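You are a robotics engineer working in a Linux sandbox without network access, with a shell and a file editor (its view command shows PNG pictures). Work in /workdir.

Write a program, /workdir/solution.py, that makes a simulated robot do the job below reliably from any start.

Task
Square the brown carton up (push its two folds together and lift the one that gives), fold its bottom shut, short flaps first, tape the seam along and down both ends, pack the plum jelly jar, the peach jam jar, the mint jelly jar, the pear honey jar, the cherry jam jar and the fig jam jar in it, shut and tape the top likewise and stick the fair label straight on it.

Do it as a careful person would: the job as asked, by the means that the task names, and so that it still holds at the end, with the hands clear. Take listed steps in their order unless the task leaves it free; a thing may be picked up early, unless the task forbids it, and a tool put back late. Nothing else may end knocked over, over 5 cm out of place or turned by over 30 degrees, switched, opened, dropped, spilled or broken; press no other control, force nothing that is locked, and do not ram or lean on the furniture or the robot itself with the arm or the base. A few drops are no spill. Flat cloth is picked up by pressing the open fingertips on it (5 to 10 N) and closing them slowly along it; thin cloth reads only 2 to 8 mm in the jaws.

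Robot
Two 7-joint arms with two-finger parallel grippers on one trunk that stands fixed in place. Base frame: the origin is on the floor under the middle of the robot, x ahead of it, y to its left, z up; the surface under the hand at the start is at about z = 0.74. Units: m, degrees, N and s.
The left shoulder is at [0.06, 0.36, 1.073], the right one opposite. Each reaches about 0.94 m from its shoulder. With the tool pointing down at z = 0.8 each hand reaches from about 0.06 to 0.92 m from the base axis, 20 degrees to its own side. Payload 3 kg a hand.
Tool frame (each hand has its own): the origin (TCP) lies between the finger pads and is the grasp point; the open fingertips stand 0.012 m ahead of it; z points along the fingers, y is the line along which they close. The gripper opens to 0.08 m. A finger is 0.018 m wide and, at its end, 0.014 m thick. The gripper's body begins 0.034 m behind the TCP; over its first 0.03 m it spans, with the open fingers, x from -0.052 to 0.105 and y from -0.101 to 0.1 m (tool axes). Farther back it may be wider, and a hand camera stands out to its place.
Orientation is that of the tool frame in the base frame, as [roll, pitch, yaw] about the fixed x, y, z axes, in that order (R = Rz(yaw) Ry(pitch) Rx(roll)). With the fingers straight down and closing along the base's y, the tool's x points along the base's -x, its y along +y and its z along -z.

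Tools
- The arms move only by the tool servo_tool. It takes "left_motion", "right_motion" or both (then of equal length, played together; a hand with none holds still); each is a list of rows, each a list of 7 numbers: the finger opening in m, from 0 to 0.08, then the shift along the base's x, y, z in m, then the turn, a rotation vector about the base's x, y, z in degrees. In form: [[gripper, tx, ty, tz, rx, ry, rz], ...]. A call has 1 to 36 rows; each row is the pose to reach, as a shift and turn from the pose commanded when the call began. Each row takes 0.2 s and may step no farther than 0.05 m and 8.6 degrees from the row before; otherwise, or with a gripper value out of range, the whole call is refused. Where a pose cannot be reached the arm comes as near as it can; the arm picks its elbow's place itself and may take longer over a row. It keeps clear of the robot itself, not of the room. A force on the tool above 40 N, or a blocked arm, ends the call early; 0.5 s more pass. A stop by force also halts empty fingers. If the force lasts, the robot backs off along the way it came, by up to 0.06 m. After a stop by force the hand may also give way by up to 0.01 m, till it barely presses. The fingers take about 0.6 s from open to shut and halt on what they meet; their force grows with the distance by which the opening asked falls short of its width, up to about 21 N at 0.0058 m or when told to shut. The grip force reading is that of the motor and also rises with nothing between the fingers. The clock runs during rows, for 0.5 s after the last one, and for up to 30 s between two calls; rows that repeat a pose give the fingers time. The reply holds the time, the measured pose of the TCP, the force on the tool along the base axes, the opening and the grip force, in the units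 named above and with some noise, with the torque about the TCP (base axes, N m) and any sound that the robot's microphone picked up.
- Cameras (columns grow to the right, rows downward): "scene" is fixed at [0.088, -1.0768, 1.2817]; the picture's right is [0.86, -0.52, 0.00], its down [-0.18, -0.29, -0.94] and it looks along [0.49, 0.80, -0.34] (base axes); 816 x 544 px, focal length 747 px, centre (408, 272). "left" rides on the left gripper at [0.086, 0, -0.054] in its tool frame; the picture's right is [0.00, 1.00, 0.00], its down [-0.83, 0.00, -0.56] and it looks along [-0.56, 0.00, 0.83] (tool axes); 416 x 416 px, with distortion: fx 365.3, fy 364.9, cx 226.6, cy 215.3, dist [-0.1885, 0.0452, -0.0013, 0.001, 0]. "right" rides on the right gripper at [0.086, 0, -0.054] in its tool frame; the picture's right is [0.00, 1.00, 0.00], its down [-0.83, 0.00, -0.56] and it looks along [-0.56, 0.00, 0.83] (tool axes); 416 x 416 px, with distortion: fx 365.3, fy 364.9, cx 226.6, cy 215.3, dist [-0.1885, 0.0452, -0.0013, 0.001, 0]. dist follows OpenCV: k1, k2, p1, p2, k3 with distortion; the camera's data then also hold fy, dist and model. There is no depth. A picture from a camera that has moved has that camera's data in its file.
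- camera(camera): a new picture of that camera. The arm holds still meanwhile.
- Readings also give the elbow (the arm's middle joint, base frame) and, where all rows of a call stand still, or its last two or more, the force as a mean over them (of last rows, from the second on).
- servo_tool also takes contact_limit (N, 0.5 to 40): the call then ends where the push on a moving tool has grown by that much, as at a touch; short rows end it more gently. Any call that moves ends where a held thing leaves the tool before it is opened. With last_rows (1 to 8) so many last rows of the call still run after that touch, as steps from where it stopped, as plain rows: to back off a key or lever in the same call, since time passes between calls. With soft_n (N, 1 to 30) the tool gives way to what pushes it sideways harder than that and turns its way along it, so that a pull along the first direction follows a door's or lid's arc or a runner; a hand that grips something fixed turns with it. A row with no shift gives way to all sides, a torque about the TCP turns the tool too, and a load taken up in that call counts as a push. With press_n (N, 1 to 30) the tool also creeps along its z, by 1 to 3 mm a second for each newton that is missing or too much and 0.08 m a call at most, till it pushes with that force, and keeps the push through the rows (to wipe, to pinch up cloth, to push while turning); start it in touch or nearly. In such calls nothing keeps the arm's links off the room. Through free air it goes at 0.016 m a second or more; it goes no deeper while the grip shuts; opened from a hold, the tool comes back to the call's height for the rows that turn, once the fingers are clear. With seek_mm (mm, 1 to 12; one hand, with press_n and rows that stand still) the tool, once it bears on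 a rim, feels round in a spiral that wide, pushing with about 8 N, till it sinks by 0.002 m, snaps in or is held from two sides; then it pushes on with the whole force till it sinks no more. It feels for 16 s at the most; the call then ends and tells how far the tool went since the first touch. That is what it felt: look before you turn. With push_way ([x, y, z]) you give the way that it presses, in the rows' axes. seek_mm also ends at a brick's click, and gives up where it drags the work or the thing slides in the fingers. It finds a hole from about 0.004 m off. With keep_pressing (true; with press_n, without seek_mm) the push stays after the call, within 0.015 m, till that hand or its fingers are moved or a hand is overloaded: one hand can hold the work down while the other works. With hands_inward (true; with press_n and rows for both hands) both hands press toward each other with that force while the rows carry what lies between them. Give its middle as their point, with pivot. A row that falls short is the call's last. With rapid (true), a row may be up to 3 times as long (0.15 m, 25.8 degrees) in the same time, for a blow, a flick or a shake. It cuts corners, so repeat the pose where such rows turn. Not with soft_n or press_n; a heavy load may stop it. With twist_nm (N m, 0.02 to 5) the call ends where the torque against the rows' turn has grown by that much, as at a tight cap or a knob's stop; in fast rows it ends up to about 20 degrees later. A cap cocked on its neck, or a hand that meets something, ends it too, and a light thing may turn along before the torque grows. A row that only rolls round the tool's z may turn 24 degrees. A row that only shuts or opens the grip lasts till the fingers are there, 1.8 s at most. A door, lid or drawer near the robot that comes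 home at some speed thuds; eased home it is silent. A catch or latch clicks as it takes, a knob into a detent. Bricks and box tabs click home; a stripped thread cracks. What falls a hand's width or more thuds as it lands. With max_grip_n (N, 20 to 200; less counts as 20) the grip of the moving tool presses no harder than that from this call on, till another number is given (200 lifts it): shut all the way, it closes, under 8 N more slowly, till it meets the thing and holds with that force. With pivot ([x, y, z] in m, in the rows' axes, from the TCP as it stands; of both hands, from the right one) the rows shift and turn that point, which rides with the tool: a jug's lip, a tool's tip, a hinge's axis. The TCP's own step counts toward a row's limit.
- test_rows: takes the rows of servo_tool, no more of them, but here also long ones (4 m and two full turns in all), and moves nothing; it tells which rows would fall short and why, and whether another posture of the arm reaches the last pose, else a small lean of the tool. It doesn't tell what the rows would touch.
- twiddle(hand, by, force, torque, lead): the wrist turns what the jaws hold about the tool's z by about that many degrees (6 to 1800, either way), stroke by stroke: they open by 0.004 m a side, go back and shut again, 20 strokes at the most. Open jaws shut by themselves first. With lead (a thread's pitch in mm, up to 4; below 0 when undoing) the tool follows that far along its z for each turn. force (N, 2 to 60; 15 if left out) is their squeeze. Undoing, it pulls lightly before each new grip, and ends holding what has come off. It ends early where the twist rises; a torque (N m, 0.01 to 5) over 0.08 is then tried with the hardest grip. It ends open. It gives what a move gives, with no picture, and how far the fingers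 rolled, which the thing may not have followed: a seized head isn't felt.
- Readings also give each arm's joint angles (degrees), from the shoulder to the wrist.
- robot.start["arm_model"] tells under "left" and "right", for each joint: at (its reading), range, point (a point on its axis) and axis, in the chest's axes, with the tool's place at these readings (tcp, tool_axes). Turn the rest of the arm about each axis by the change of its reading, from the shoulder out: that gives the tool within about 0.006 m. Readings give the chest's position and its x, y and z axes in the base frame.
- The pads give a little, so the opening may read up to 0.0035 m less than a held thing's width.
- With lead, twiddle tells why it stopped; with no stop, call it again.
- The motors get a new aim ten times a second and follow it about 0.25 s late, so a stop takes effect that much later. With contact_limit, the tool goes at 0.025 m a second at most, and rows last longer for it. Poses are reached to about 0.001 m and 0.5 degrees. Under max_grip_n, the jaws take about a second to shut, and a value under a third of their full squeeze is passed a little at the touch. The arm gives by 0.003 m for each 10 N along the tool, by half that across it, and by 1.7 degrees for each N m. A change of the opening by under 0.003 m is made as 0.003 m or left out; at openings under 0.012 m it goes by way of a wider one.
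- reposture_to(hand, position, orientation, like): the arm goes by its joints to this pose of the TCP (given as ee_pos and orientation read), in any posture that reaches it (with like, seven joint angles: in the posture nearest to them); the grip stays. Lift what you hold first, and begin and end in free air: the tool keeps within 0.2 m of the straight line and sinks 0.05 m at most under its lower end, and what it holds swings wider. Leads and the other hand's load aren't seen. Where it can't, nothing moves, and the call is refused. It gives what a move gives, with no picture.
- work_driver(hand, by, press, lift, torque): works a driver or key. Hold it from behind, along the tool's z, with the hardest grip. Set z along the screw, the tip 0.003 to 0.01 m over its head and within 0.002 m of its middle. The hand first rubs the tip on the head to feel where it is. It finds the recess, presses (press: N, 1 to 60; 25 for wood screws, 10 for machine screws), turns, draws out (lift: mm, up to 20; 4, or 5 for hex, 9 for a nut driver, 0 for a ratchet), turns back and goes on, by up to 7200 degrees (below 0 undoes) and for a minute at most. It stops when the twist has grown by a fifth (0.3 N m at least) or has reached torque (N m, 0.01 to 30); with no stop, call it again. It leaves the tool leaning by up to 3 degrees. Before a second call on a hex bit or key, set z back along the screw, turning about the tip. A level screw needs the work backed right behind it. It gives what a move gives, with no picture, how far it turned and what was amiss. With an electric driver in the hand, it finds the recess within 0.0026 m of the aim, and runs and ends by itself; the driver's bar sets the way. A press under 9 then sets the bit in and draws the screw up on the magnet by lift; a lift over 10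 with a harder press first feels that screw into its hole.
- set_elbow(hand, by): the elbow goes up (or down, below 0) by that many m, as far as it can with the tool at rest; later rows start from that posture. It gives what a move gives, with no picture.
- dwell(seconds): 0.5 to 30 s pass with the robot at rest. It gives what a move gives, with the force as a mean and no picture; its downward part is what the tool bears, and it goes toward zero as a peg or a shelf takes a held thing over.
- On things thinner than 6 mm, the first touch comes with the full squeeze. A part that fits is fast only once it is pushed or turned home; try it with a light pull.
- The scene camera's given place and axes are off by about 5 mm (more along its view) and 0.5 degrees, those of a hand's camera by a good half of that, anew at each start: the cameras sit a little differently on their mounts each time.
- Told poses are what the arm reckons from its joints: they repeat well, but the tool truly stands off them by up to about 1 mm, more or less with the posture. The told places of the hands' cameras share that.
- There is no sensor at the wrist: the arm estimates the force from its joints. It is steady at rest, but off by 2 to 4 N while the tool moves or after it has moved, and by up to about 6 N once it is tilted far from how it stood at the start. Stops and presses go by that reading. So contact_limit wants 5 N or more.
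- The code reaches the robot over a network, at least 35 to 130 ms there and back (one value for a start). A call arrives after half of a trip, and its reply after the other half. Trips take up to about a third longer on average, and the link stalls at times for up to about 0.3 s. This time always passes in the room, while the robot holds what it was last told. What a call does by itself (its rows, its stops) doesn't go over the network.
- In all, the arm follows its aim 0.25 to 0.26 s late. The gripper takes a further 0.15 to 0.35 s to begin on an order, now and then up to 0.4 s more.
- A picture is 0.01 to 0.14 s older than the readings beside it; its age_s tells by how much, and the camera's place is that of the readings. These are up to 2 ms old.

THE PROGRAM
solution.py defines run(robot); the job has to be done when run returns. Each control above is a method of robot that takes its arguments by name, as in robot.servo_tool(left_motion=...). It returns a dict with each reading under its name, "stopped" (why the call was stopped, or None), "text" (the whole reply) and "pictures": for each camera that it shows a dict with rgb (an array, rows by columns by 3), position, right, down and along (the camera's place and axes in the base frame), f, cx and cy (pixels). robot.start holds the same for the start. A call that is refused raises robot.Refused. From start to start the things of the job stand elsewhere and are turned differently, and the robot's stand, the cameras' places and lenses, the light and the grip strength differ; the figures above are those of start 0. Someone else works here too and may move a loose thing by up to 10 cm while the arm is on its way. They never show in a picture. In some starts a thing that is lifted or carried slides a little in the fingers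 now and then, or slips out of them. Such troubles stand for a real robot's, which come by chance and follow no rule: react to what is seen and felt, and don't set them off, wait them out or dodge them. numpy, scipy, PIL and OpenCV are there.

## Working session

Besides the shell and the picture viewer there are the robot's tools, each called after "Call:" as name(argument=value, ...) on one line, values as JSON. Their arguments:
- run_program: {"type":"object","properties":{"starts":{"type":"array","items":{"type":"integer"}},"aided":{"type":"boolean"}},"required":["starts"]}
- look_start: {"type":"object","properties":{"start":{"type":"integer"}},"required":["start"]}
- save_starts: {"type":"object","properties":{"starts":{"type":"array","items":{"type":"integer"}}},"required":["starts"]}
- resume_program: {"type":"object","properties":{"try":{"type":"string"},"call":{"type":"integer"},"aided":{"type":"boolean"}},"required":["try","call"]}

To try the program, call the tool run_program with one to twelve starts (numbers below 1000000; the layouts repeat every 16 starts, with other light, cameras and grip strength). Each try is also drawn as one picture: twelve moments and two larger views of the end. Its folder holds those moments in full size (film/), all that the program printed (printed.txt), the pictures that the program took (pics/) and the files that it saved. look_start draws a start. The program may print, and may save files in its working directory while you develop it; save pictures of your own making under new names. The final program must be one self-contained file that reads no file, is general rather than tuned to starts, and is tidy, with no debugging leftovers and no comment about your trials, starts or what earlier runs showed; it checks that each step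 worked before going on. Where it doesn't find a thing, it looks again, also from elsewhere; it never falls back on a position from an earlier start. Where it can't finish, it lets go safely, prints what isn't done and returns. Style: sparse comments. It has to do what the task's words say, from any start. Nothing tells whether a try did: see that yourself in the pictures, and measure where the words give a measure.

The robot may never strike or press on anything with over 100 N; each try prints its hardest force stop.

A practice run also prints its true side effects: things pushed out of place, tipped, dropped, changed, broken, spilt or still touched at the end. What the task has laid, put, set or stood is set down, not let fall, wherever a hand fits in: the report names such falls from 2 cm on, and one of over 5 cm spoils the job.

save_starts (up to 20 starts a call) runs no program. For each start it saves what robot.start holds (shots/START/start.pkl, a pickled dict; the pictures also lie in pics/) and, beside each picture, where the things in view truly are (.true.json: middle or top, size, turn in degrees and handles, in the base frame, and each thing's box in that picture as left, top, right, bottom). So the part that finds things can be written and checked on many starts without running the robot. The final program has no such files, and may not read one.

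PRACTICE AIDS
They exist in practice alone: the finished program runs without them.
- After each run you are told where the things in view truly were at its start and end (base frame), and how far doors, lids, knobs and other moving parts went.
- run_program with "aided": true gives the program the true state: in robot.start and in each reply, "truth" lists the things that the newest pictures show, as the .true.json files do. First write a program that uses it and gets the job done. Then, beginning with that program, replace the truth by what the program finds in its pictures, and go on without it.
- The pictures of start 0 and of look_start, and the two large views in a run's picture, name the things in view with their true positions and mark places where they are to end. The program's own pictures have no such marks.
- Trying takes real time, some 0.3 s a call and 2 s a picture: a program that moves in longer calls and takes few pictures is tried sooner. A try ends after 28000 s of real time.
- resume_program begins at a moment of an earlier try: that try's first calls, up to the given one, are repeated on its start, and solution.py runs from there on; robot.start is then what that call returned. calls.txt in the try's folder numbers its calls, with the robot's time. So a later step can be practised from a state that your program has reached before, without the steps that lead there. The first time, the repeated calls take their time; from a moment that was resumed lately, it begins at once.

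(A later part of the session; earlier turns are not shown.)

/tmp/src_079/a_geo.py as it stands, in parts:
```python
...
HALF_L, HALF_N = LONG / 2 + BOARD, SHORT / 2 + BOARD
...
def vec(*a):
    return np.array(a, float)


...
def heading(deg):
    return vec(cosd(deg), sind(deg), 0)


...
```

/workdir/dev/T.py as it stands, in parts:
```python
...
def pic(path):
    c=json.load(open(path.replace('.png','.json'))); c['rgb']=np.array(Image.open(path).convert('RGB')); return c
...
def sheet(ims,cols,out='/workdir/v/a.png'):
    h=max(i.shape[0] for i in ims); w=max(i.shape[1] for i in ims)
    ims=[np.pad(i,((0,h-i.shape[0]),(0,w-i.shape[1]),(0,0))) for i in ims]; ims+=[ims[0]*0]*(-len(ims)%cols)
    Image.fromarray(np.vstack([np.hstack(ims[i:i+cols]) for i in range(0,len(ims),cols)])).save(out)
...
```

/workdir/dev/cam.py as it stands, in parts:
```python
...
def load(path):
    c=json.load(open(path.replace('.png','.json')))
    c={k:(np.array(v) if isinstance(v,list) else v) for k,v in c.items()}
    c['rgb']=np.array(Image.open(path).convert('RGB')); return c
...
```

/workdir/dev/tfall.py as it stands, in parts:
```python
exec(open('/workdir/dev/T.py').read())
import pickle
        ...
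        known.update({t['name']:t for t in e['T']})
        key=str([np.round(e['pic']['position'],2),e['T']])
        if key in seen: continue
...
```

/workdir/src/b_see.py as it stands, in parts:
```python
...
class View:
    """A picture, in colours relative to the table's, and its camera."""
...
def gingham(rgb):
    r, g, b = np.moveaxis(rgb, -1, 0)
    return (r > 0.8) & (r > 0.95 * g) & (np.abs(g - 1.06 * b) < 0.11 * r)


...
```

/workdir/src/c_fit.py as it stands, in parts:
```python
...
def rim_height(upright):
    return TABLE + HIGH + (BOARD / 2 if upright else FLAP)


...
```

Call:
run_program(starts=[192,193,194,195,196,197,198,199,200,201], aided=false)

```text
start 192: the program ran to its end; ended at 842 s after 456 calls; force stops 0; side effects: none; picture: runs/093_start192/film.png
truly, at the start (base frame, m): brown carton middle [0.719, 0.002, 0.742], turned -93.0 degrees; plum jelly jar middle [0.672, 0.185, 0.772], turned -42.0 degrees; brown carton inside top [0.679, 0.004, 0.816], turned -93.0 degrees; peach jam jar middle [0.769, 0.168, 0.772], turned -33.0 degrees; mint jelly jar middle [0.875, 0.124, 0.772], turned -79.0 degrees; pear honey jar middle [0.666, -0.368, 0.772], turned -82.0 degrees; cherry jam jar middle [0.765, -0.308, 0.772], turned -82.0 degrees; fig jam jar middle [0.758, -0.384, 0.772], turned -98.0 degrees; fair label middle [0.89, 0.277, 0.815], turned -66.0 degrees; brown carton back bottom flap middle [0.63, -0.139, 0.751], turned to 0.0 degrees (shut 90.0, open 0.0); brown carton right bottom flap middle [0.632, -0.172, 0.744], turned to -0.0 degrees (shut 90.0, open 0.0); brown carton left bottom flap middle [0.642, 0.038, 0.748], turned to 0.0 degrees (shut 90.0, open 0.0); brown carton right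 wall middle [0.71, -0.176, 0.744], turned to 2.0 degrees (shut 90.0, open 0.0); brown carton back wall middle [0.712, -0.143, 0.751], turned to 178.0 degrees (shut 90.0, open 0.0); brown carton front bottom flap middle [0.636, 0.006, 0.742], turned to 0.0 degrees (shut 90.0, open 0.0); brown carton left wall middle [0.72, 0.035, 0.748], turned to 2.0 degrees (shut 90.0, open 0.0)
truly, at the end (base frame, m): brown carton middle [0.67, -0.172, 0.787], turned 171.0 degrees; fair label middle [0.675, -0.133, 0.835], turned -98.0 degrees; red tape gun middle [0.731, -0.515, 0.769], turned -8.0 degrees; brown carton front top flap middle [0.675, -0.136, 0.833], turned to 90.2 degrees (shut 90.0, open 0.0)
truly, parts that move: brown carton back bottom flap turns from 90 (shut) to 0 (open) degrees: 0 at the start, -6.1 to 90.5 on the way, 90 at the end; brown carton right bottom flap turns from 90 (shut) to 0 (open) degrees: -0 at the start, -0 to 154.8 on the way, 89.7 at the end; brown carton left bottom flap turns from 90 (shut) to 0 (open) degrees: 0 at the start, 0 to 156.2 on the way, 89.7 at the end; brown carton right wall turns from 90 (shut) to 0 (open) degrees: 2 at the start, 2 to 134.9 on the way, 87.9 at the end; brown carton back wall turns from 90 (shut) to 0 (open) degrees: 178 at the start, 45.1 to 178 on the way, 92.1 at the end; brown carton front bottom flap turns from 90 (shut) to 0 (open) degrees: 0 at the start, -2.2 to 90.5 on the way, 90 at the end; brown carton left wall turns from 90 (shut) to 0 (open) degrees: 2 at the start, 2 to 92 on the way, 87.9 at the end; brown carton right top flap turns from 90 (shut) to 0 (open) degrees: -0 at the start, -107.6 to 96.3 on the way, 89.9 at the end

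start 193: the program ran to its end; ended at 937 s after 475 calls; force stops 0; side effects: none; picture: runs/093_start193/film.png
truly, at the start (base frame, m): brown carton middle [0.713, -0.048, 0.742], turned -100.0 degrees; plum jelly jar middle [0.63, 0.162, 0.772], turned -56.0 degrees; brown carton inside top [0.674, -0.041, 0.816], turned -100.0 degrees; peach jam jar middle [0.731, 0.165, 0.772], turned -32.0 degrees; mint jelly jar middle [0.911, 0.106, 0.772], turned -48.0 degrees; pear honey jar middle [0.666, -0.329, 0.772], turned -147.0 degrees; cherry jam jar middle [0.75, -0.342, 0.772], turned -90.0 degrees; fig jam jar middle [0.853, -0.341, 0.772], turned -105.0 degrees; fair label middle [0.645, 0.315, 0.815], turned -107.0 degrees; brown carton left bottom flap middle [0.641, -0.002, 0.748], turned to 0.0 degrees (shut 90.0, open 0.0); brown carton right bottom flap middle [0.605, -0.209, 0.744], turned to -0.0 degrees (shut 90.0, open 0.0); brown carton front bottom flap middle [0.631, -0.034, 0.742], turned to 0.0 degrees (shut 90.0, open 0.0); label feeder middle [0.677, 0.305, 0.777], turned -107.0 degrees; brown carton back bottom flap middle [0.606, -0.176, 0.751], turned to 0.0 degrees (shut 90.0, open 0.0); brown carton back wall middle [0.688, -0.19, 0.751], turned to 178.0 degrees (shut 90.0, open 0.0); brown carton left wall middle [0.718, -0.016, 0.748], turned to 2.0 degrees (shut 90.0, open 0.0)
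truly, at the end (base frame, m): brown carton middle [0.667, -0.17, 0.787], turned 172.0 degrees; fair label middle [0.669, -0.129, 0.835], turned -99.0 degrees; label feeder middle [0.677, 0.305, 0.777], turned -107.0 degrees; brown carton front top flap middle [0.672, -0.134, 0.833], turned to 90.2 degrees (shut 90.0, open 0.0); red tape gun middle [0.832, -0.501, 0.769], turned -15.0 degrees
truly, parts that move: brown carton left bottom flap turns from 90 (shut) to 0 (open) degrees: 0 at the start, 0 to 154.9 on the way, 89.7 at the end; brown carton right bottom flap turns from 90 (shut) to 0 (open) degrees: -0 at the start, -0 to 153.8 on the way, 89.7 at the end; brown carton front bottom flap turns from 90 (shut) to 0 (open) degrees: 0 at the start, -1.4 to 90.4 on the way, 90 at the end; brown carton back bottom flap turns from 90 (shut) to 0 (open) degrees: 0 at the start, -6 to 90.4 on the way, 90 at the end; brown carton back wall turns from 90 (shut) to 0 (open) degrees: 178 at the start, 45.1 to 178 on the way, 92.6 at the end; brown carton left wall turns from 90 (shut) to 0 (open) degrees: 2 at the start, 2 to 91.8 on the way, 87.3 at the end; brown carton back top flap turns from 90 (shut) to 0 (open) degrees: 0 at the start, -114 to 90.3 on the way, 90.2 at the end; brown carton left top flap turns from 90 (shut) to 0 (open) degrees: 0 at the start, -105.3 to 96.9 on the way, 89.9 at the end
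Trouble in making room round the carton: the fingers missed a jar

start 194: the program ran to its end; ended at 953 s after 506 calls; force stops 0; side effects: none; picture: runs/093_start194/film.png
truly, at the start (base frame, m): brown carton middle [0.685, -0.031, 0.742], turned -81.0 degrees; plum jelly jar middle [0.648, 0.153, 0.772], turned -34.0 degrees; brown carton inside top [0.646, -0.037, 0.816], turned -81.0 degrees; peach jam jar middle [0.764, 0.15, 0.772], turned -50.0 degrees; mint jelly jar middle [0.853, 0.153, 0.772], turned -96.0 degrees; pear honey jar middle [0.644, -0.349, 0.772], turned -134.0 degrees; cherry jam jar middle [0.747, -0.308, 0.772], turned -104.0 degrees; fig jam jar middle [0.859, -0.342, 0.772], turned -105.0 degrees; fair label middle [0.7, 0.273, 0.815], turned -69.0 degrees; brown carton back bottom flap middle [0.626, -0.187, 0.751], turned to 0.0 degrees (shut 90.0, open 0.0); brown carton right bottom flap middle [0.635, -0.218, 0.744], turned to -0.0 degrees (shut 90.0, open 0.0); label feeder middle [0.731, 0.285, 0.777], turned -69.0 degrees; brown carton back wall middle [0.708, -0.174, 0.751], turned to 178.0 degrees (shut 90.0, open 0.0); brown carton right wall middle [0.713, -0.206, 0.744], turned to 2.0 degrees (shut 90.0, open 0.0); brown carton left bottom flap middle [0.603, -0.011, 0.748], turned to 0.0 degrees (shut 90.0, open 0.0); brown carton front bottom flap middle [0.604, -0.044, 0.742], turned to 0.0 degrees (shut 90.0, open 0.0)
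truly, at the end (base frame, m): brown carton middle [0.67, -0.173, 0.787], turned 172.0 degrees; fair label middle [0.674, -0.132, 0.835], turned -98.0 degrees; label feeder middle [0.73, 0.285, 0.777], turned -69.0 degrees; brown carton front top flap middle [0.675, -0.136, 0.833], turned to 90.2 degrees (shut 90.0, open 0.0); red tape gun middle [0.817, -0.486, 0.769], turned 4.0 degrees
truly, parts that move: brown carton back bottom flap turns from 90 (shut) to 0 (open) degrees: 0 at the start, -4.8 to 90.4 on the way, 90 at the end; brown carton right bottom flap turns from 90 (shut) to 0 (open) degrees: -0 at the start, -0.6 to 155 on the way, 89.7 at the end; brown carton back wall turns from 90 (shut) to 0 (open) degrees: 178 at the start, 45.2 to 178 on the way, 92.6 at the end; brown carton right wall turns from 90 (shut) to 0 (open) degrees: 2 at the start, 2 to 134.8 on the way, 87.4 at the end; brown carton left bottom flap turns from 90 (shut) to 0 (open) degrees: 0 at the start, 0 to 154 on the way, 89.7 at the end; brown carton front bottom flap turns from 90 (shut) to 0 (open) degrees: 0 at the start, -2 to 90.4 on the way, 90 at the end; brown carton left wall turns from 90 (shut) to 0 (open) degrees: 2 at the start, 2 to 91.6 on the way, 87.4 at the end; brown carton left top flap turns from 90 (shut) to 0 (open) degrees: 0 at the start, -103.7 to 96.6 on the way, 89.9 at the end
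Trouble in making room round the carton: the fingers missed a jar
Trouble in taping the top: stopped in row 6 (right hand): the held thing left the tool; the commanded pose is now the measured one

start 195: the program ran to its end; ended at 996 s after 563 calls; force stops 0; side effects: none; picture: runs/093_start195/film.png
truly, at the start (base frame, m): brown carton middle [0.739, -0.021, 0.742], turned -103.0 degrees; plum jelly jar middle [0.649, 0.18, 0.772], turned -40.0 degrees; brown carton inside top [0.701, -0.012, 0.816], turned -103.0 degrees; peach jam jar middle [0.764, 0.143, 0.772], turned -53.0 degrees; mint jelly jar middle [0.873, 0.166, 0.772], turned -63.0 degrees; pear honey jar middle [0.631, -0.362, 0.772], turned -118.0 degrees; cherry jam jar middle [0.754, -0.315, 0.772], turned -97.0 degrees; fig jam jar middle [0.876, -0.304, 0.772], turned -99.0 degrees; fair label middle [0.773, 0.3, 0.815], turned -62.0 degrees; label feeder middle [0.802, 0.315, 0.777], turned -62.0 degrees; brown carton left bottom flap middle [0.67, 0.028, 0.748], turned to 0.0 degrees (shut 90.0, open 0.0); brown carton front bottom flap middle [0.659, -0.002, 0.742], turned to 0.0 degrees (shut 90.0, open 0.0); brown carton left wall middle [0.747, 0.01, 0.748], turned to 2.0 degrees (shut 90.0, open 0.0); brown carton right bottom flap middle [0.622, -0.176, 0.744], turned to -0.0 degrees (shut 90.0, open 0.0); brown carton back bottom flap middle [0.626, -0.143, 0.751], turned to 0.0 degrees (shut 90.0, open 0.0); brown carton left top flap middle [0.823, -0.007, 0.748], turned to 0.0 degrees (shut 90.0, open 0.0)
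truly, at the end (base frame, m): brown carton middle [0.682, -0.178, 0.787], turned 171.0 degrees; fair label middle [0.686, -0.138, 0.835], turned -99.0 degrees; label feeder middle [0.802, 0.315, 0.777], turned -62.0 degrees; brown carton front top flap middle [0.688, -0.142, 0.833], turned to 90.2 degrees (shut 90.0, open 0.0); red tape gun middle [0.822, -0.503, 0.769], turned -9.0 degrees
truly, parts that move: brown carton left bottom flap turns from 90 (shut) to 0 (open) degrees: 0 at the start, 0 to 154.6 on the way, 89.7 at the end; brown carton front bottom flap turns from 90 (shut) to 0 (open) degrees: 0 at the start, -1.7 to 90.4 on the way, 90 at the end; brown carton left wall turns from 90 (shut) to 0 (open) degrees: 2 at the start, 2 to 91.9 on the way, 87.3 at the end; brown carton right bottom flap turns from 90 (shut) to 0 (open) degrees: -0 at the start, -0.1 to 155.1 on the way, 89.7 at the end; brown carton back bottom flap turns from 90 (shut) to 0 (open) degrees: 0 at the start, -6.3 to 90.4 on the way, 90 at the end; brown carton left top flap turns from 90 (shut) to 0 (open) degrees: 0 at the start, -112 to 96.7 on the way, 89.9 at the end; brown carton right wall turns from 90 (shut) to 0 (open) degrees: 2 at the start, 2 to 135 on the way, 87.3 at the end; brown carton back wall turns from 90 (shut) to 0 (open) degrees: 178 at the start, 45 to 178 on the way, 92.7 at the end
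Trouble in making room round the carton: stopped in row 3 (left hand): the held thing left the tool; the commanded pose is now the measured one
Trouble in making room round the carton: stopped in row 3 (left hand): the held thing left the tool; the commanded pose is now the measured one
Trouble in taping the bottom: stopped in row 5 (right hand): the held thing left the tool; the commanded pose is now the measured one
Trouble in packing the jars: stopped in row 4 (left hand): the held thing left the tool; the commanded pose is now the measured one

start 196: the program ran to its end; ended at 937 s after 486 calls; force stops 0; side effects: none; picture: runs/093_start196/film.png
truly, at the start (base frame, m): brown carton middle [0.756, -0.047, 0.742], turned -83.0 degrees; plum jelly jar middle [0.643, 0.131, 0.772], turned -72.0 degrees; brown carton inside top [0.717, -0.052, 0.816], turned -83.0 degrees; peach jam jar middle [0.735, 0.136, 0.772], turned -49.0 degrees; mint jelly jar middle [0.846, 0.132, 0.772], turned -64.0 degrees; pear honey jar middle [0.632, -0.333, 0.772], turned -85.0 degrees; cherry jam jar middle [0.734, -0.338, 0.772], turned -129.0 degrees; fig jam jar middle [0.84, -0.372, 0.772], turned -98.0 degrees; fair label middle [0.774, 0.278, 0.815], turned -71.0 degrees; brown carton left bottom flap middle [0.674, -0.025, 0.748], turned to 0.0 degrees (shut 90.0, open 0.0); label feeder middle [0.805, 0.289, 0.777], turned -71.0 degrees; brown carton left wall middle [0.752, -0.015, 0.748], turned to 2.0 degrees (shut 90.0, open 0.0); brown carton front bottom flap middle [0.674, -0.058, 0.742], turned to 0.0 degrees (shut 90.0, open 0.0); brown carton right bottom flap middle [0.7, -0.233, 0.744], turned to -0.0 degrees (shut 90.0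, open 0.0); brown carton back bottom flap middle [0.692, -0.201, 0.751], turned to 0.0 degrees (shut 90.0, open 0.0); brown carton left top flap middle [0.83, -0.005, 0.748], turned to 0.0 degrees (shut 90.0, open 0.0)
truly, at the end (base frame, m): brown carton middle [0.679, -0.178, 0.787], turned 171.0 degrees; fair label middle [0.682, -0.139, 0.835], turned -99.0 degrees; red tape gun middle [0.759, -0.497, 0.769], turned 1.0 degrees; label feeder middle [0.803, 0.287, 0.777], turned -72.0 degrees; brown carton front top flap middle [0.684, -0.141, 0.833], turned to 90.2 degrees (shut 90.0, open 0.0); brown carton right top flap middle [0.618, -0.092, 0.829], turned to 89.9 degrees (shut 90.0, open 0.0)
truly, parts that move: brown carton left bottom flap turns from 90 (shut) to 0 (open) degrees: 0 at the start, 0 to 153.3 on the way, 89.7 at the end; brown carton left wall turns from 90 (shut) to 0 (open) degrees: 2 at the start, 2 to 91.2 on the way, 87.4 at the end; brown carton front bottom flap turns from 90 (shut) to 0 (open) degrees: 0 at the start, -1.6 to 90.4 on the way, 90 at the end; brown carton right bottom flap turns from 90 (shut) to 0 (open) degrees: -0 at the start, -0 to 155.3 on the way, 89.7 at the end; brown carton back bottom flap turns from 90 (shut) to 0 (open) degrees: 0 at the start, -5.4 to 90.4 on the way, 90 at the end; brown carton left top flap turns from 90 (shut) to 0 (open) degrees: 0 at the start, -107.7 to 97.6 on the way, 89.9 at the end; brown carton back wall turns from 90 (shut) to 0 (open) degrees: 178 at the start, 45.5 to 178 on the way, 92.6 at the end; brown carton front top flap turns from 90 (shut) to 0 (open) degrees: 0 at the start, -114.4 to 90.3 on the way, 90.2 at the end
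Trouble in making room round the carton: the fingers missed a jar

start 197: the program ran to its end; ended at 874 s after 464 calls; force stops 0; side effects: none; picture: runs/093_start197/film.png
truly, at the start (base frame, m): brown carton middle [0.68, -0.084, 0.742], turned -64.0 degrees; plum jelly jar middle [0.613, 0.165, 0.772], turned -62.0 degrees; brown carton inside top [0.645, -0.101, 0.816], turned -64.0 degrees; peach jam jar middle [0.698, 0.151, 0.772], turned -18.0 degrees; mint jelly jar middle [0.903, 0.121, 0.772], turned -97.0 degrees; pear honey jar middle [0.609, -0.306, 0.772], turned -130.0 degrees; cherry jam jar middle [0.739, -0.365, 0.772], turned -91.0 degrees; fig jam jar middle [0.857, -0.365, 0.772], turned -139.0 degrees; fair label middle [0.878, 0.289, 0.815], turned -111.0 degrees; brown carton back bottom flap middle [0.669, -0.25, 0.751], turned to 0.0 degrees (shut 90.0, open 0.0); brown carton right bottom flap middle [0.686, -0.278, 0.744], turned to -0.0 degrees (shut 90.0, open 0.0); brown carton back wall middle [0.743, -0.214, 0.751], turned to 178.0 degrees (shut 90.0, open 0.0); brown carton front bottom flap middle [0.606, -0.119, 0.742], turned to 0.0 degrees (shut 90.0, open 0.0); brown carton left bottom flap middle [0.595, -0.088, 0.748], turned to 0.0 degrees (shut 90.0, open 0.0); brown carton back top flap middle [0.817, -0.178, 0.751], turned to 0.0 degrees (shut 90.0, open 0.0); brown carton left wall middle [0.666, -0.054, 0.748], turned to 2.0 degrees (shut 90.0, open 0.0)
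truly, at the end (base frame, m): brown carton middle [0.672, -0.175, 0.787], turned 171.0 degrees; fair label middle [0.677, -0.135, 0.835], turned -99.0 degrees; brown carton front top flap middle [0.678, -0.138, 0.833], turned to 90.2 degrees (shut 90.0, open 0.0); red tape gun middle [0.837, -0.491, 0.769], turned -2.0 degrees
truly, parts that move: brown carton back bottom flap turns from 90 (shut) to 0 (open) degrees: 0 at the start, -6.3 to 90.4 on the way, 90 at the end; brown carton right bottom flap turns from 90 (shut) to 0 (open) degrees: -0 at the start, -0.1 to 155.2 on the way, 89.7 at the end; brown carton back wall turns from 90 (shut) to 0 (open) degrees: 178 at the start, 45 to 178 on the way, 92.7 at the end; brown carton front bottom flap turns from 90 (shut) to 0 (open) degrees: 0 at the start, -1.5 to 90.4 on the way, 90 at the end; brown carton left bottom flap turns from 90 (shut) to 0 (open) degrees: 0 at the start, 0 to 154.6 on the way, 89.7 at the end; brown carton back top flap turns from 90 (shut) to 0 (open) degrees: 0 at the start, -113.9 to 90.3 on the way, 90.2 at the end; brown carton left wall turns from 90 (shut) to 0 (open) degrees: 2 at the start, 2 to 91.9 on the way, 87.3 at the end; brown carton left top flap turns from 90 (shut) to 0 (open) degrees: 0 at the start, -109.6 to 97.3 on the way, 89.9 at the end

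start 198: the program ran to its end; ended at 888 s after 455 calls; force stops 0; side effects: none; picture: runs/093_start198/film.png
truly, at the start (base frame, m): brown carton middle [0.735, -0.014, 0.742], turned -110.0 degrees; plum jelly jar middle [0.658, 0.165, 0.772], turned -35.0 degrees; brown carton inside top [0.698, -0.001, 0.816], turned -110.0 degrees; peach jam jar middle [0.758, 0.156, 0.772], turned -46.0 degrees; mint jelly jar middle [0.859, 0.127, 0.772], turned -89.0 degrees; pear honey jar middle [0.667, -0.365, 0.772], turned -140.0 degrees; cherry jam jar middle [0.748, -0.32, 0.772], turned -87.0 degrees; fig jam jar middle [0.861, -0.343, 0.772], turned -101.0 degrees; fair label middle [0.795, 0.29, 0.815], turned -72.0 degrees; brown carton right bottom flap middle [0.6, -0.154, 0.744], turned to -0.0 degrees (shut 90.0, open 0.0); brown carton right wall middle [0.674, -0.181, 0.744], turned to 2.0 degrees (shut 90.0, open 0.0); brown carton back bottom flap middle [0.608, -0.122, 0.751], turned to 0.0 degrees (shut 90.0, open 0.0); brown carton back wall middle [0.685, -0.15, 0.751], turned to 178.0 degrees (shut 90.0, open 0.0); brown carton right top flap middle [0.748, -0.208, 0.744], turned to -0.0 degrees (shut 90.0, open 0.0); brown carton back top flap middle [0.763, -0.179, 0.751], turned to 0.0 degrees (shut 90.0, open 0.0); label feeder middle [0.827, 0.3, 0.777], turned -72.0 degrees
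truly, at the end (base frame, m): brown carton middle [0.664, -0.172, 0.787], turned 171.0 degrees; fair label middle [0.668, -0.131, 0.835], turned -98.0 degrees; label feeder middle [0.827, 0.3, 0.777], turned -72.0 degrees; brown carton front top flap middle [0.67, -0.135, 0.833], turned to 90.2 degrees (shut 90.0, open 0.0); red tape gun middle [0.824, -0.51, 0.769], turned -4.0 degrees
truly, parts that move: brown carton right bottom flap turns from 90 (shut) to 0 (open) degrees: -0 at the start, -0 to 154.3 on the way, 89.7 at the end; brown carton right wall turns from 90 (shut) to 0 (open) degrees: 2 at the start, 2 to 135 on the way, 87.3 at the end; brown carton back bottom flap turns from 90 (shut) to 0 (open) degrees: 0 at the start, -6.3 to 90.4 on the way, 90 at the end; brown carton back wall turns from 90 (shut) to 0 (open) degrees: 178 at the start, 45 to 178 on the way, 92.7 at the end; brown carton right top flap turns from 90 (shut) to 0 (open) degrees: -0 at the start, -107.5 to 95.1 on the way, 89.9 at the end; brown carton back top flap turns from 90 (shut) to 0 (open) degrees: 0 at the start, -113.3 to 90.3 on the way, 90.2 at the end; brown carton front bottom flap turns from 90 (shut) to 0 (open) degrees: 0 at the start, -1.5 to 90.4 on the way, 90 at the end; brown carton left bottom flap turns from 90 (shut) to 0 (open) degrees: 0 at the start, 0 to 155.5 on the way, 89.7 at the end

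start 199: the program ran to its end; ended at 875 s after 454 calls; force stops 0; side effects: none; picture: runs/093_start199/film.png
truly, at the start (base frame, m): brown carton middle [0.726, -0.035, 0.742], turned -90.0 degrees; plum jelly jar middle [0.649, 0.133, 0.772], turned -65.0 degrees; brown carton inside top [0.686, -0.035, 0.816], turned -90.0 degrees; peach jam jar middle [0.741, 0.134, 0.772], turned -45.0 degrees; mint jelly jar middle [0.841, 0.15, 0.772], turned -67.0 degrees; pear honey jar middle [0.606, -0.353, 0.772], turned -117.0 degrees; cherry jam jar middle [0.748, -0.326, 0.772], turned -94.0 degrees; fig jam jar middle [0.886, -0.322, 0.772], turned -131.0 degrees; fair label middle [0.809, 0.292, 0.815], turned -66.0 degrees; brown carton right bottom flap middle [0.647, -0.212, 0.744], turned to -0.0 degrees (shut 90.0, open 0.0); brown carton back bottom flap middle [0.643, -0.18, 0.751], turned to 0.0 degrees (shut 90.0, open 0.0); brown carton back wall middle [0.726, -0.18, 0.751], turned to 178.0 degrees (shut 90.0, open 0.0); brown carton back top flap middle [0.808, -0.18, 0.751], turned to 0.0 degrees (shut 90.0, open 0.0); brown carton front bottom flap middle [0.643, -0.035, 0.742], turned to 0.0 degrees (shut 90.0, open 0.0); label feeder middle [0.839, 0.305, 0.777], turned -66.0 degrees; brown carton left bottom flap middle [0.647, -0.002, 0.748], turned to 0.0 degrees (shut 90.0, open 0.0)
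truly, at the end (base frame, m): brown carton middle [0.666, -0.172, 0.787], turned 171.0 degrees; fair label middle [0.67, -0.132, 0.835], turned -98.0 degrees; label feeder middle [0.839, 0.305, 0.777], turned -66.0 degrees; brown carton front top flap middle [0.672, -0.135, 0.833], turned to 90.2 degrees (shut 90.0, open 0.0); red tape gun middle [0.841, -0.505, 0.769], turned 16.0 degrees
truly, parts that move: brown carton right bottom flap turns from 90 (shut) to 0 (open) degrees: -0 at the start, -0 to 154.8 on the way, 89.7 at the end; brown carton back bottom flap turns from 90 (shut) to 0 (open) degrees: 0 at the start, -6.9 to 90.4 on the way, 90 at the end; brown carton back wall turns from 90 (shut) to 0 (open) degrees: 178 at the start, 45 to 178 on the way, 92.7 at the end; brown carton back top flap turns from 90 (shut) to 0 (open) degrees: 0 at the start, -113.5 to 90.3 on the way, 90.2 at the end; brown carton front bottom flap turns from 90 (shut) to 0 (open) degrees: 0 at the start, -1.9 to 90.4 on the way, 90 at the end; brown carton left bottom flap turns from 90 (shut) to 0 (open) degrees: 0 at the start, 0 to 157.4 on the way, 89.7 at the end; brown carton left wall turns from 90 (shut) to 0 (open) degrees: 2 at the start, 2 to 91.9 on the way, 87.3 at the end; brown carton left top flap turns from 90 (shut) to 0 (open) degrees: 0 at the start, -104.5 to 96.5 on the way, 89.9 at the end

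start 200: the program ran to its end; ended at 926 s after 482 calls; force stops 0; side effects: none; picture: runs/093_start200/film.png
truly, at the start (base frame, m): brown carton middle [0.712, -0.067, 0.742], turned -79.0 degrees; plum jelly jar middle [0.632, 0.163, 0.772], turned -55.0 degrees; brown carton inside top [0.673, -0.075, 0.816], turned -79.0 degrees; peach jam jar middle [0.744, 0.148, 0.772], turned -56.0 degrees; mint jelly jar middle [0.852, 0.136, 0.772], turned -85.0 degrees; pear honey jar middle [0.655, -0.356, 0.772], turned -138.0 degrees; cherry jam jar middle [0.755, -0.353, 0.772], turned -88.0 degrees; fig jam jar middle [0.898, -0.348, 0.772], turned -107.0 degrees; fair label middle [0.762, 0.269, 0.815], turned -70.0 degrees; brown carton back bottom flap middle [0.658, -0.225, 0.751], turned to 0.0 degrees (shut 90.0, open 0.0); brown carton right bottom flap middle [0.668, -0.256, 0.744], turned to -0.0 degrees (shut 90.0, open 0.0); brown carton back wall middle [0.739, -0.209, 0.751], turned to 178.0 degrees (shut 90.0, open 0.0); brown carton front bottom flap middle [0.631, -0.083, 0.742], turned to 0.0 degrees (shut 90.0, open 0.0); brown carton back top flap middle [0.82, -0.194, 0.751], turned to 0.0 degrees (shut 90.0, open 0.0); brown carton left bottom flap middle [0.628, -0.05, 0.748], turned to 0.0 degrees (shut 90.0, open 0.0); red tape gun middle [0.749, -0.523, 0.769], turned -16.0 degrees
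truly, at the end (base frame, m): brown carton middle [0.671, -0.173, 0.787], turned 171.0 degrees; fair label middle [0.674, -0.131, 0.835], turned -99.0 degrees; label feeder middle [0.793, 0.28, 0.777], turned -70.0 degrees; red tape gun middle [0.75, -0.523, 0.769], turned -15.0 degrees; brown carton front top flap middle [0.676, -0.136, 0.833], turned to 90.2 degrees (shut 90.0, open 0.0)
truly, parts that move: brown carton back bottom flap turns from 90 (shut) to 0 (open) degrees: 0 at the start, -6 to 90.4 on the way, 90 at the end; brown carton right bottom flap turns from 90 (shut) to 0 (open) degrees: -0 at the start, -0 to 155.8 on the way, 89.7 at the end; brown carton back wall turns from 90 (shut) to 0 (open) degrees: 178 at the start, 45 to 178 on the way, 92.7 at the end; brown carton front bottom flap turns from 90 (shut) to 0 (open) degrees: 0 at the start, -1.4 to 90.4 on the way, 90 at the end; brown carton back top flap turns from 90 (shut) to 0 (open) degrees: 0 at the start, -114.3 to 90.3 on the way, 90.2 at the end; brown carton left bottom flap turns from 90 (shut) to 0 (open) degrees: 0 at the start, 0 to 153.8 on the way, 89.7 at the end; brown carton left wall turns from 90 (shut) to 0 (open) degrees: 2 at the start, 2 to 91.9 on the way, 87.3 at the end; brown carton left top flap turns from 90 (shut) to 0 (open) degrees: 0 at the start, -105.1 to 96.9 on the way, 89.9 at the end
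Trouble in taping the bottom: stopped in row 6 (right hand): the held thing left the tool; the commanded pose is now the measured one

start 201: the program ran to its end; ended at 871 s after 453 calls; force stops 0; side effects: none; picture: runs/093_start201/film.png
truly, at the start (base frame, m): brown carton middle [0.75, -0.028, 0.742], turned -90.0 degrees; plum jelly jar middle [0.68, 0.143, 0.772], turned -65.0 degrees; brown carton inside top [0.71, -0.028, 0.816], turned -90.0 degrees; peach jam jar middle [0.766, 0.143, 0.772], turned -52.0 degrees; mint jelly jar middle [0.852, 0.143, 0.772], turned -74.0 degrees; pear honey jar middle [0.68, -0.343, 0.772], turned -120.0 degrees; cherry jam jar middle [0.766, -0.343, 0.772], turned -102.0 degrees; fig jam jar middle [0.852, -0.343, 0.772], turned -115.0 degrees; fair label middle [0.778, 0.27, 0.815], turned -90.0 degrees; label feeder middle [0.811, 0.27, 0.777], turned -90.0 degrees; brown carton right bottom flap middle [0.671, -0.205, 0.744], turned to -0.0 degrees (shut 90.0, open 0.0); brown carton back bottom flap middle [0.667, -0.172, 0.751], turned to 0.0 degrees (shut 90.0, open 0.0); brown carton left bottom flap middle [0.671, 0.005, 0.748], turned to 0.0 degrees (shut 90.0, open 0.0); brown carton left wall middle [0.75, 0.005, 0.748], turned to 2.0 degrees (shut 90.0, open 0.0); brown carton right wall middle [0.75, -0.205, 0.744], turned to 2.0 degrees (shut 90.0, open 0.0); brown carton back wall middle [0.75, -0.172, 0.751], turned to 178.0 degrees (shut 90.0, open 0.0)
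truly, at the end (base frame, m): brown carton middle [0.673, -0.173, 0.787], turned 172.0 degrees; fair label middle [0.676, -0.134, 0.835], turned -98.0 degrees; red tape gun middle [0.77, -0.476, 0.769], turned 0.0 degrees; label feeder middle [0.811, 0.27, 0.777], turned -90.0 degrees; brown carton front top flap middle [0.678, -0.137, 0.833], turned to 90.2 degrees (shut 90.0, open 0.0)
truly, parts that move: brown carton right bottom flap turns from 90 (shut) to 0 (open) degrees: -0 at the start, -0 to 156.6 on the way, 89.7 at the end; brown carton back bottom flap turns from 90 (shut) to 0 (open) degrees: 0 at the start, -5.8 to 90.5 on the way, 90 at the end; brown carton left bottom flap turns from 90 (shut) to 0 (open) degrees: 0 at the start, 0 to 155.5 on the way, 89.7 at the end; brown carton left wall turns from 90 (shut) to 0 (open) degrees: 2 at the start, 2 to 91.9 on the way, 87.3 at the end; brown carton right wall turns from 90 (shut) to 0 (open) degrees: 2 at the start, 2 to 135 on the way, 87.3 at the end; brown carton back wall turns from 90 (shut) to 0 (open) degrees: 178 at the start, 45 to 178 on the way, 92.7 at the end; brown carton front bottom flap turns from 90 (shut) to 0 (open) degrees: 0 at the start, -1.5 to 90.3 on the way, 90 at the end; brown carton right top flap turns from 90 (shut) to 0 (open) degrees: -0 at the start, -107.3 to 95.6 on the way, 89.9 at the end
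```

```bash
cd /workdir; cmp solution.py keep/sol_093.py && echo same; ls runs/093_start192 runs/093_start192/film; ls runs/093_start192/pics | wc -l; ls runs/093_start192/pics | tail -30; for s in 192 193 194 195 196 197 198 199 200 201; do echo "== $s"; cat runs/093_start$s/printed.txt; done; cat dev/T.py | head -60
```

```text
same
runs/093_start192:
calls.txt
film
film.png
pics
printed.txt
solution.py

runs/093_start192/film:
00_0s.png
01_36s.png
02_72s.png
03_95s.png
04_136s.png
05_201s.png
06_285s.png
07_397s.png
08_544s.png
09_636s.png
10_748s.png
11_842s.png
192
406_right.json
406_right.png
421_left.json
421_left.png
422_right.json
422_right.png
424_left.json
424_left.png
425_right.json
425_right.png
433_right.json
433_right.png
467_left.json
467_left.png
468_right.json
468_right.png
470_left.json
470_left.png
473_right.json
473_right.png
476_left.json
476_left.png
477_right.json
477_right.png
480_left.json
480_left.png
492_right.json
492_right.png
502_right.json
502_right.png
== 192
== 193
Trouble in making room round the carton: the fingers missed a jar
== 194
Trouble in making room round the carton: the fingers missed a jar
Trouble in taping the top: stopped in row 6 (right hand): the held thing left the tool; the commanded pose is now the measured one
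== 195
Trouble in making room round the carton: stopped in row 3 (left hand): the held thing left the tool; the commanded pose is now the measured one
Trouble in making room round the carton: stopped in row 3 (left hand): the held thing left the tool; the commanded pose is now the measured one
Trouble in taping the bottom: stopped in row 5 (right hand): the held thing left the tool; the commanded pose is now the measured one
Trouble in packing the jars: stopped in row 4 (left hand): the held thing left the tool; the commanded pose is now the measured one
== 196
Trouble in making room round the carton: the fingers missed a jar
== 197
== 198
== 199
== 200
Trouble in taping the bottom: stopped in row 6 (right hand): the held thing left the tool; the commanded pose is now the measured one
== 201
import sys, json, glob, time
from PIL import Image
import numpy as np
np.set_printoptions(precision=4,suppress=True,linewidth=200)
for f in sorted(glob.glob('/workdir/src/[a-z]_*.py')): exec(compile(open(f).read(),f,'exec'))
def pic(path):
    c=json.load(open(path.replace('.png','.json'))); c['rgb']=np.array(Image.open(path).convert('RGB')); return c
def u8(rgb,k=140): return np.clip(rgb*k,0,255).astype(np.uint8)
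def sheet(ims,cols,out='/workdir/v/a.png'):
    h=max(i.shape[0] for i in ims); w=max(i.shape[1] for i in ims)
    ims=[np.pad(i,((0,h-i.shape[0]),(0,w-i.shape[1]),(0,0))) for i in ims]; ims+=[ims[0]*0]*(-len(ims)%cols)
    Image.fromarray(np.vstack([np.hstack(ims[i:i+cols]) for i in range(0,len(ims),cols)])).save(out)
def overlay(v,solids,feature=warmth,k=2,reach=3):
    im=cv2.resize(u8(v.rgb),None,fx=k,fy=k,interpolation=cv2.INTER_CUBIC)
    r,uv,n=outline(v,solids)
    if len(uv):
        g=nearest_edges(v,uv,n,reach,feature)
        for p,gg in zip(uv,g): cv2.circle(im,tuple(np.round((p+0.5)*k-0.5).astype(int).tolist()),1,(255,0,255) if not np.isfinite(gg) else (0,255,255) if abs(gg)<0.8 else (255,255,0) if gg>0 else (0,0,255),-1)
    return im
```

View /workdir/runs/093_start195/film.png

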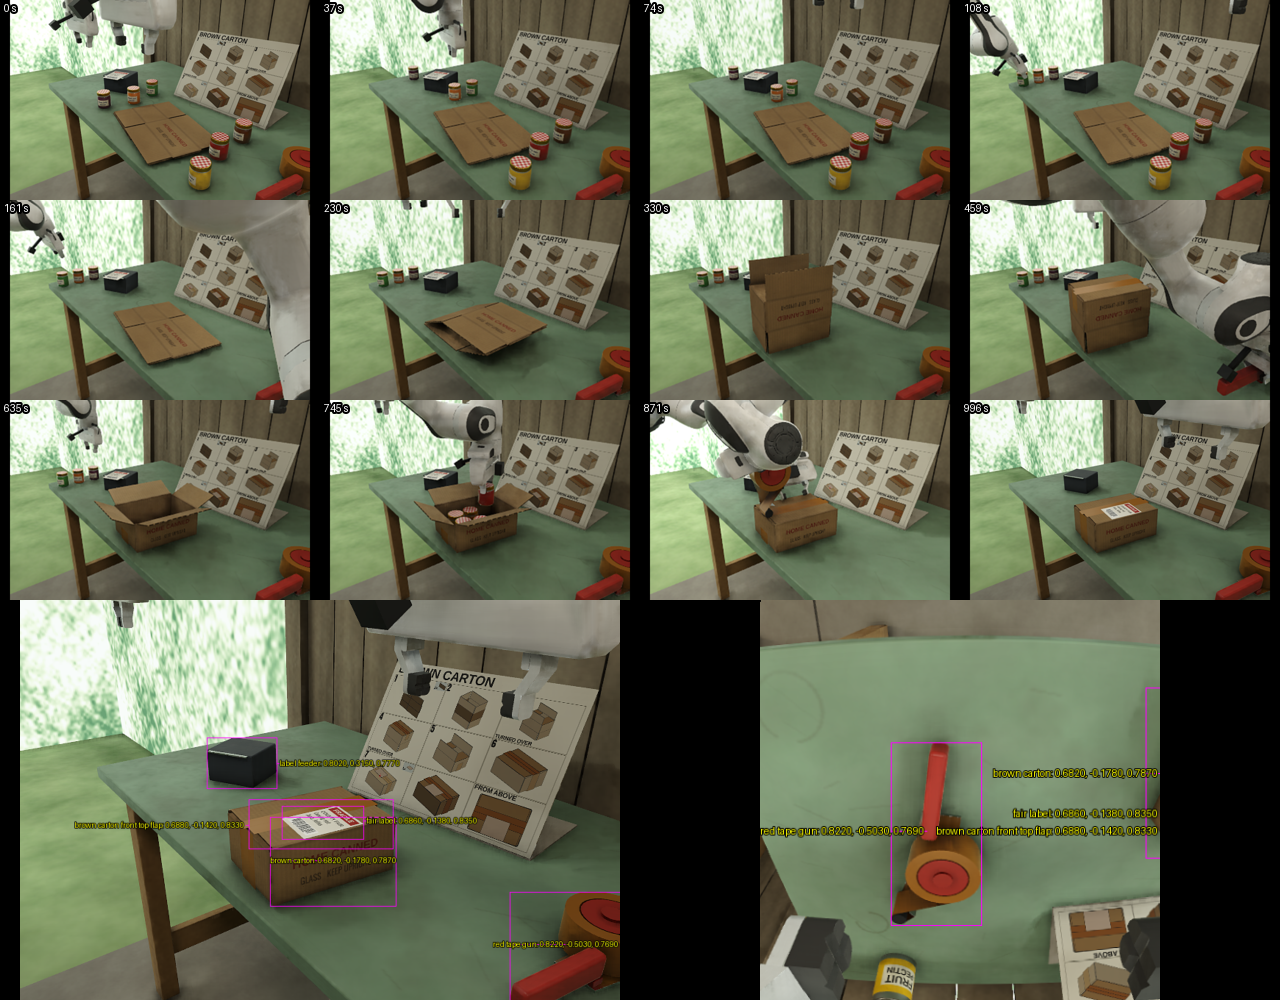

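```bash
cd /workdir; cat > dev/check.py <<'E'
import sys
exec(open('/workdir/dev/T.py').read())
import os,re
run=sys.argv[1]; starts=sys.argv[2].split(','); out=sys.argv[3]
ims=[]
for s in starts:
    d=f'/workdir/runs/{run}_start{s}/pics/'
    fs=sorted(glob.glob(d+'*.png'),key=lambda f:int(os.path.basename(f).split('_')[0]))
    info=[]
    for f in fs:
        if f.endswith('scene.png'): continue
        c=json.load(open(f.replace('.png','.json'))); p=np.array(c['position']); a=np.array(c['along'])
        info.append((f,p,a))
    def near(t,dist,tol=0.04): return [i for i,(f,p,a) in enumerate(info) if np.linalg.norm(p+a*dist-t)<tol]
    l=heading(-8); row=[]
    for up in (False,True):
        o=vec(0.68,-0.1,rim_height(up)-0.01)
        ends=[near(o+w*HALF_L*l,0.185,0.035) for w in (-1,1)]
        if up:
            k=max(i for i in near(vec(0.68,-0.1,rim_height(True)-0.025),0.48,0.03) if i<ends[0][0])
            c=[i for i in near(vec(0.68,-0.1,rim_height(True)-0.025),0.48,0.03) if i<ends[0][0] and info[i][0].endswith('left.png')]
            best=max(c,key=lambda i:gingham(View(pic(info[i][0])).rgb[140:290,140:300]).sum() if i>first else 0)
            row.append(np.array(Image.open(info[best][0]).convert('RGB').crop((110,100,340,330)).resize((416,416),Image.BICUBIC)))
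        else: first=ends[1][-1]
        row+=[np.array(Image.open(info[e[-1]][0]).convert('RGB')) for e in ends]
    row.append(np.array(Image.open(f'/workdir/runs/{run}_start{s}/film.png').convert('RGB').crop((200,740,420,960)).resize((416,416),Image.BICUBIC)))
    row=[cv2.resize(r,(300,300),interpolation=cv2.INTER_AREA) for r in row]
    cv2.putText(row[0],s,(5,25),0,0.8,(0,0,255),2)
    ims+=row
sheet(ims,6,out)
E
python dev/check.py 093 192,193,194,195,196 v/c1.png; python dev/check.py 093 197,198,199,200,201 v/c2.png
```

```text
(no output)
```

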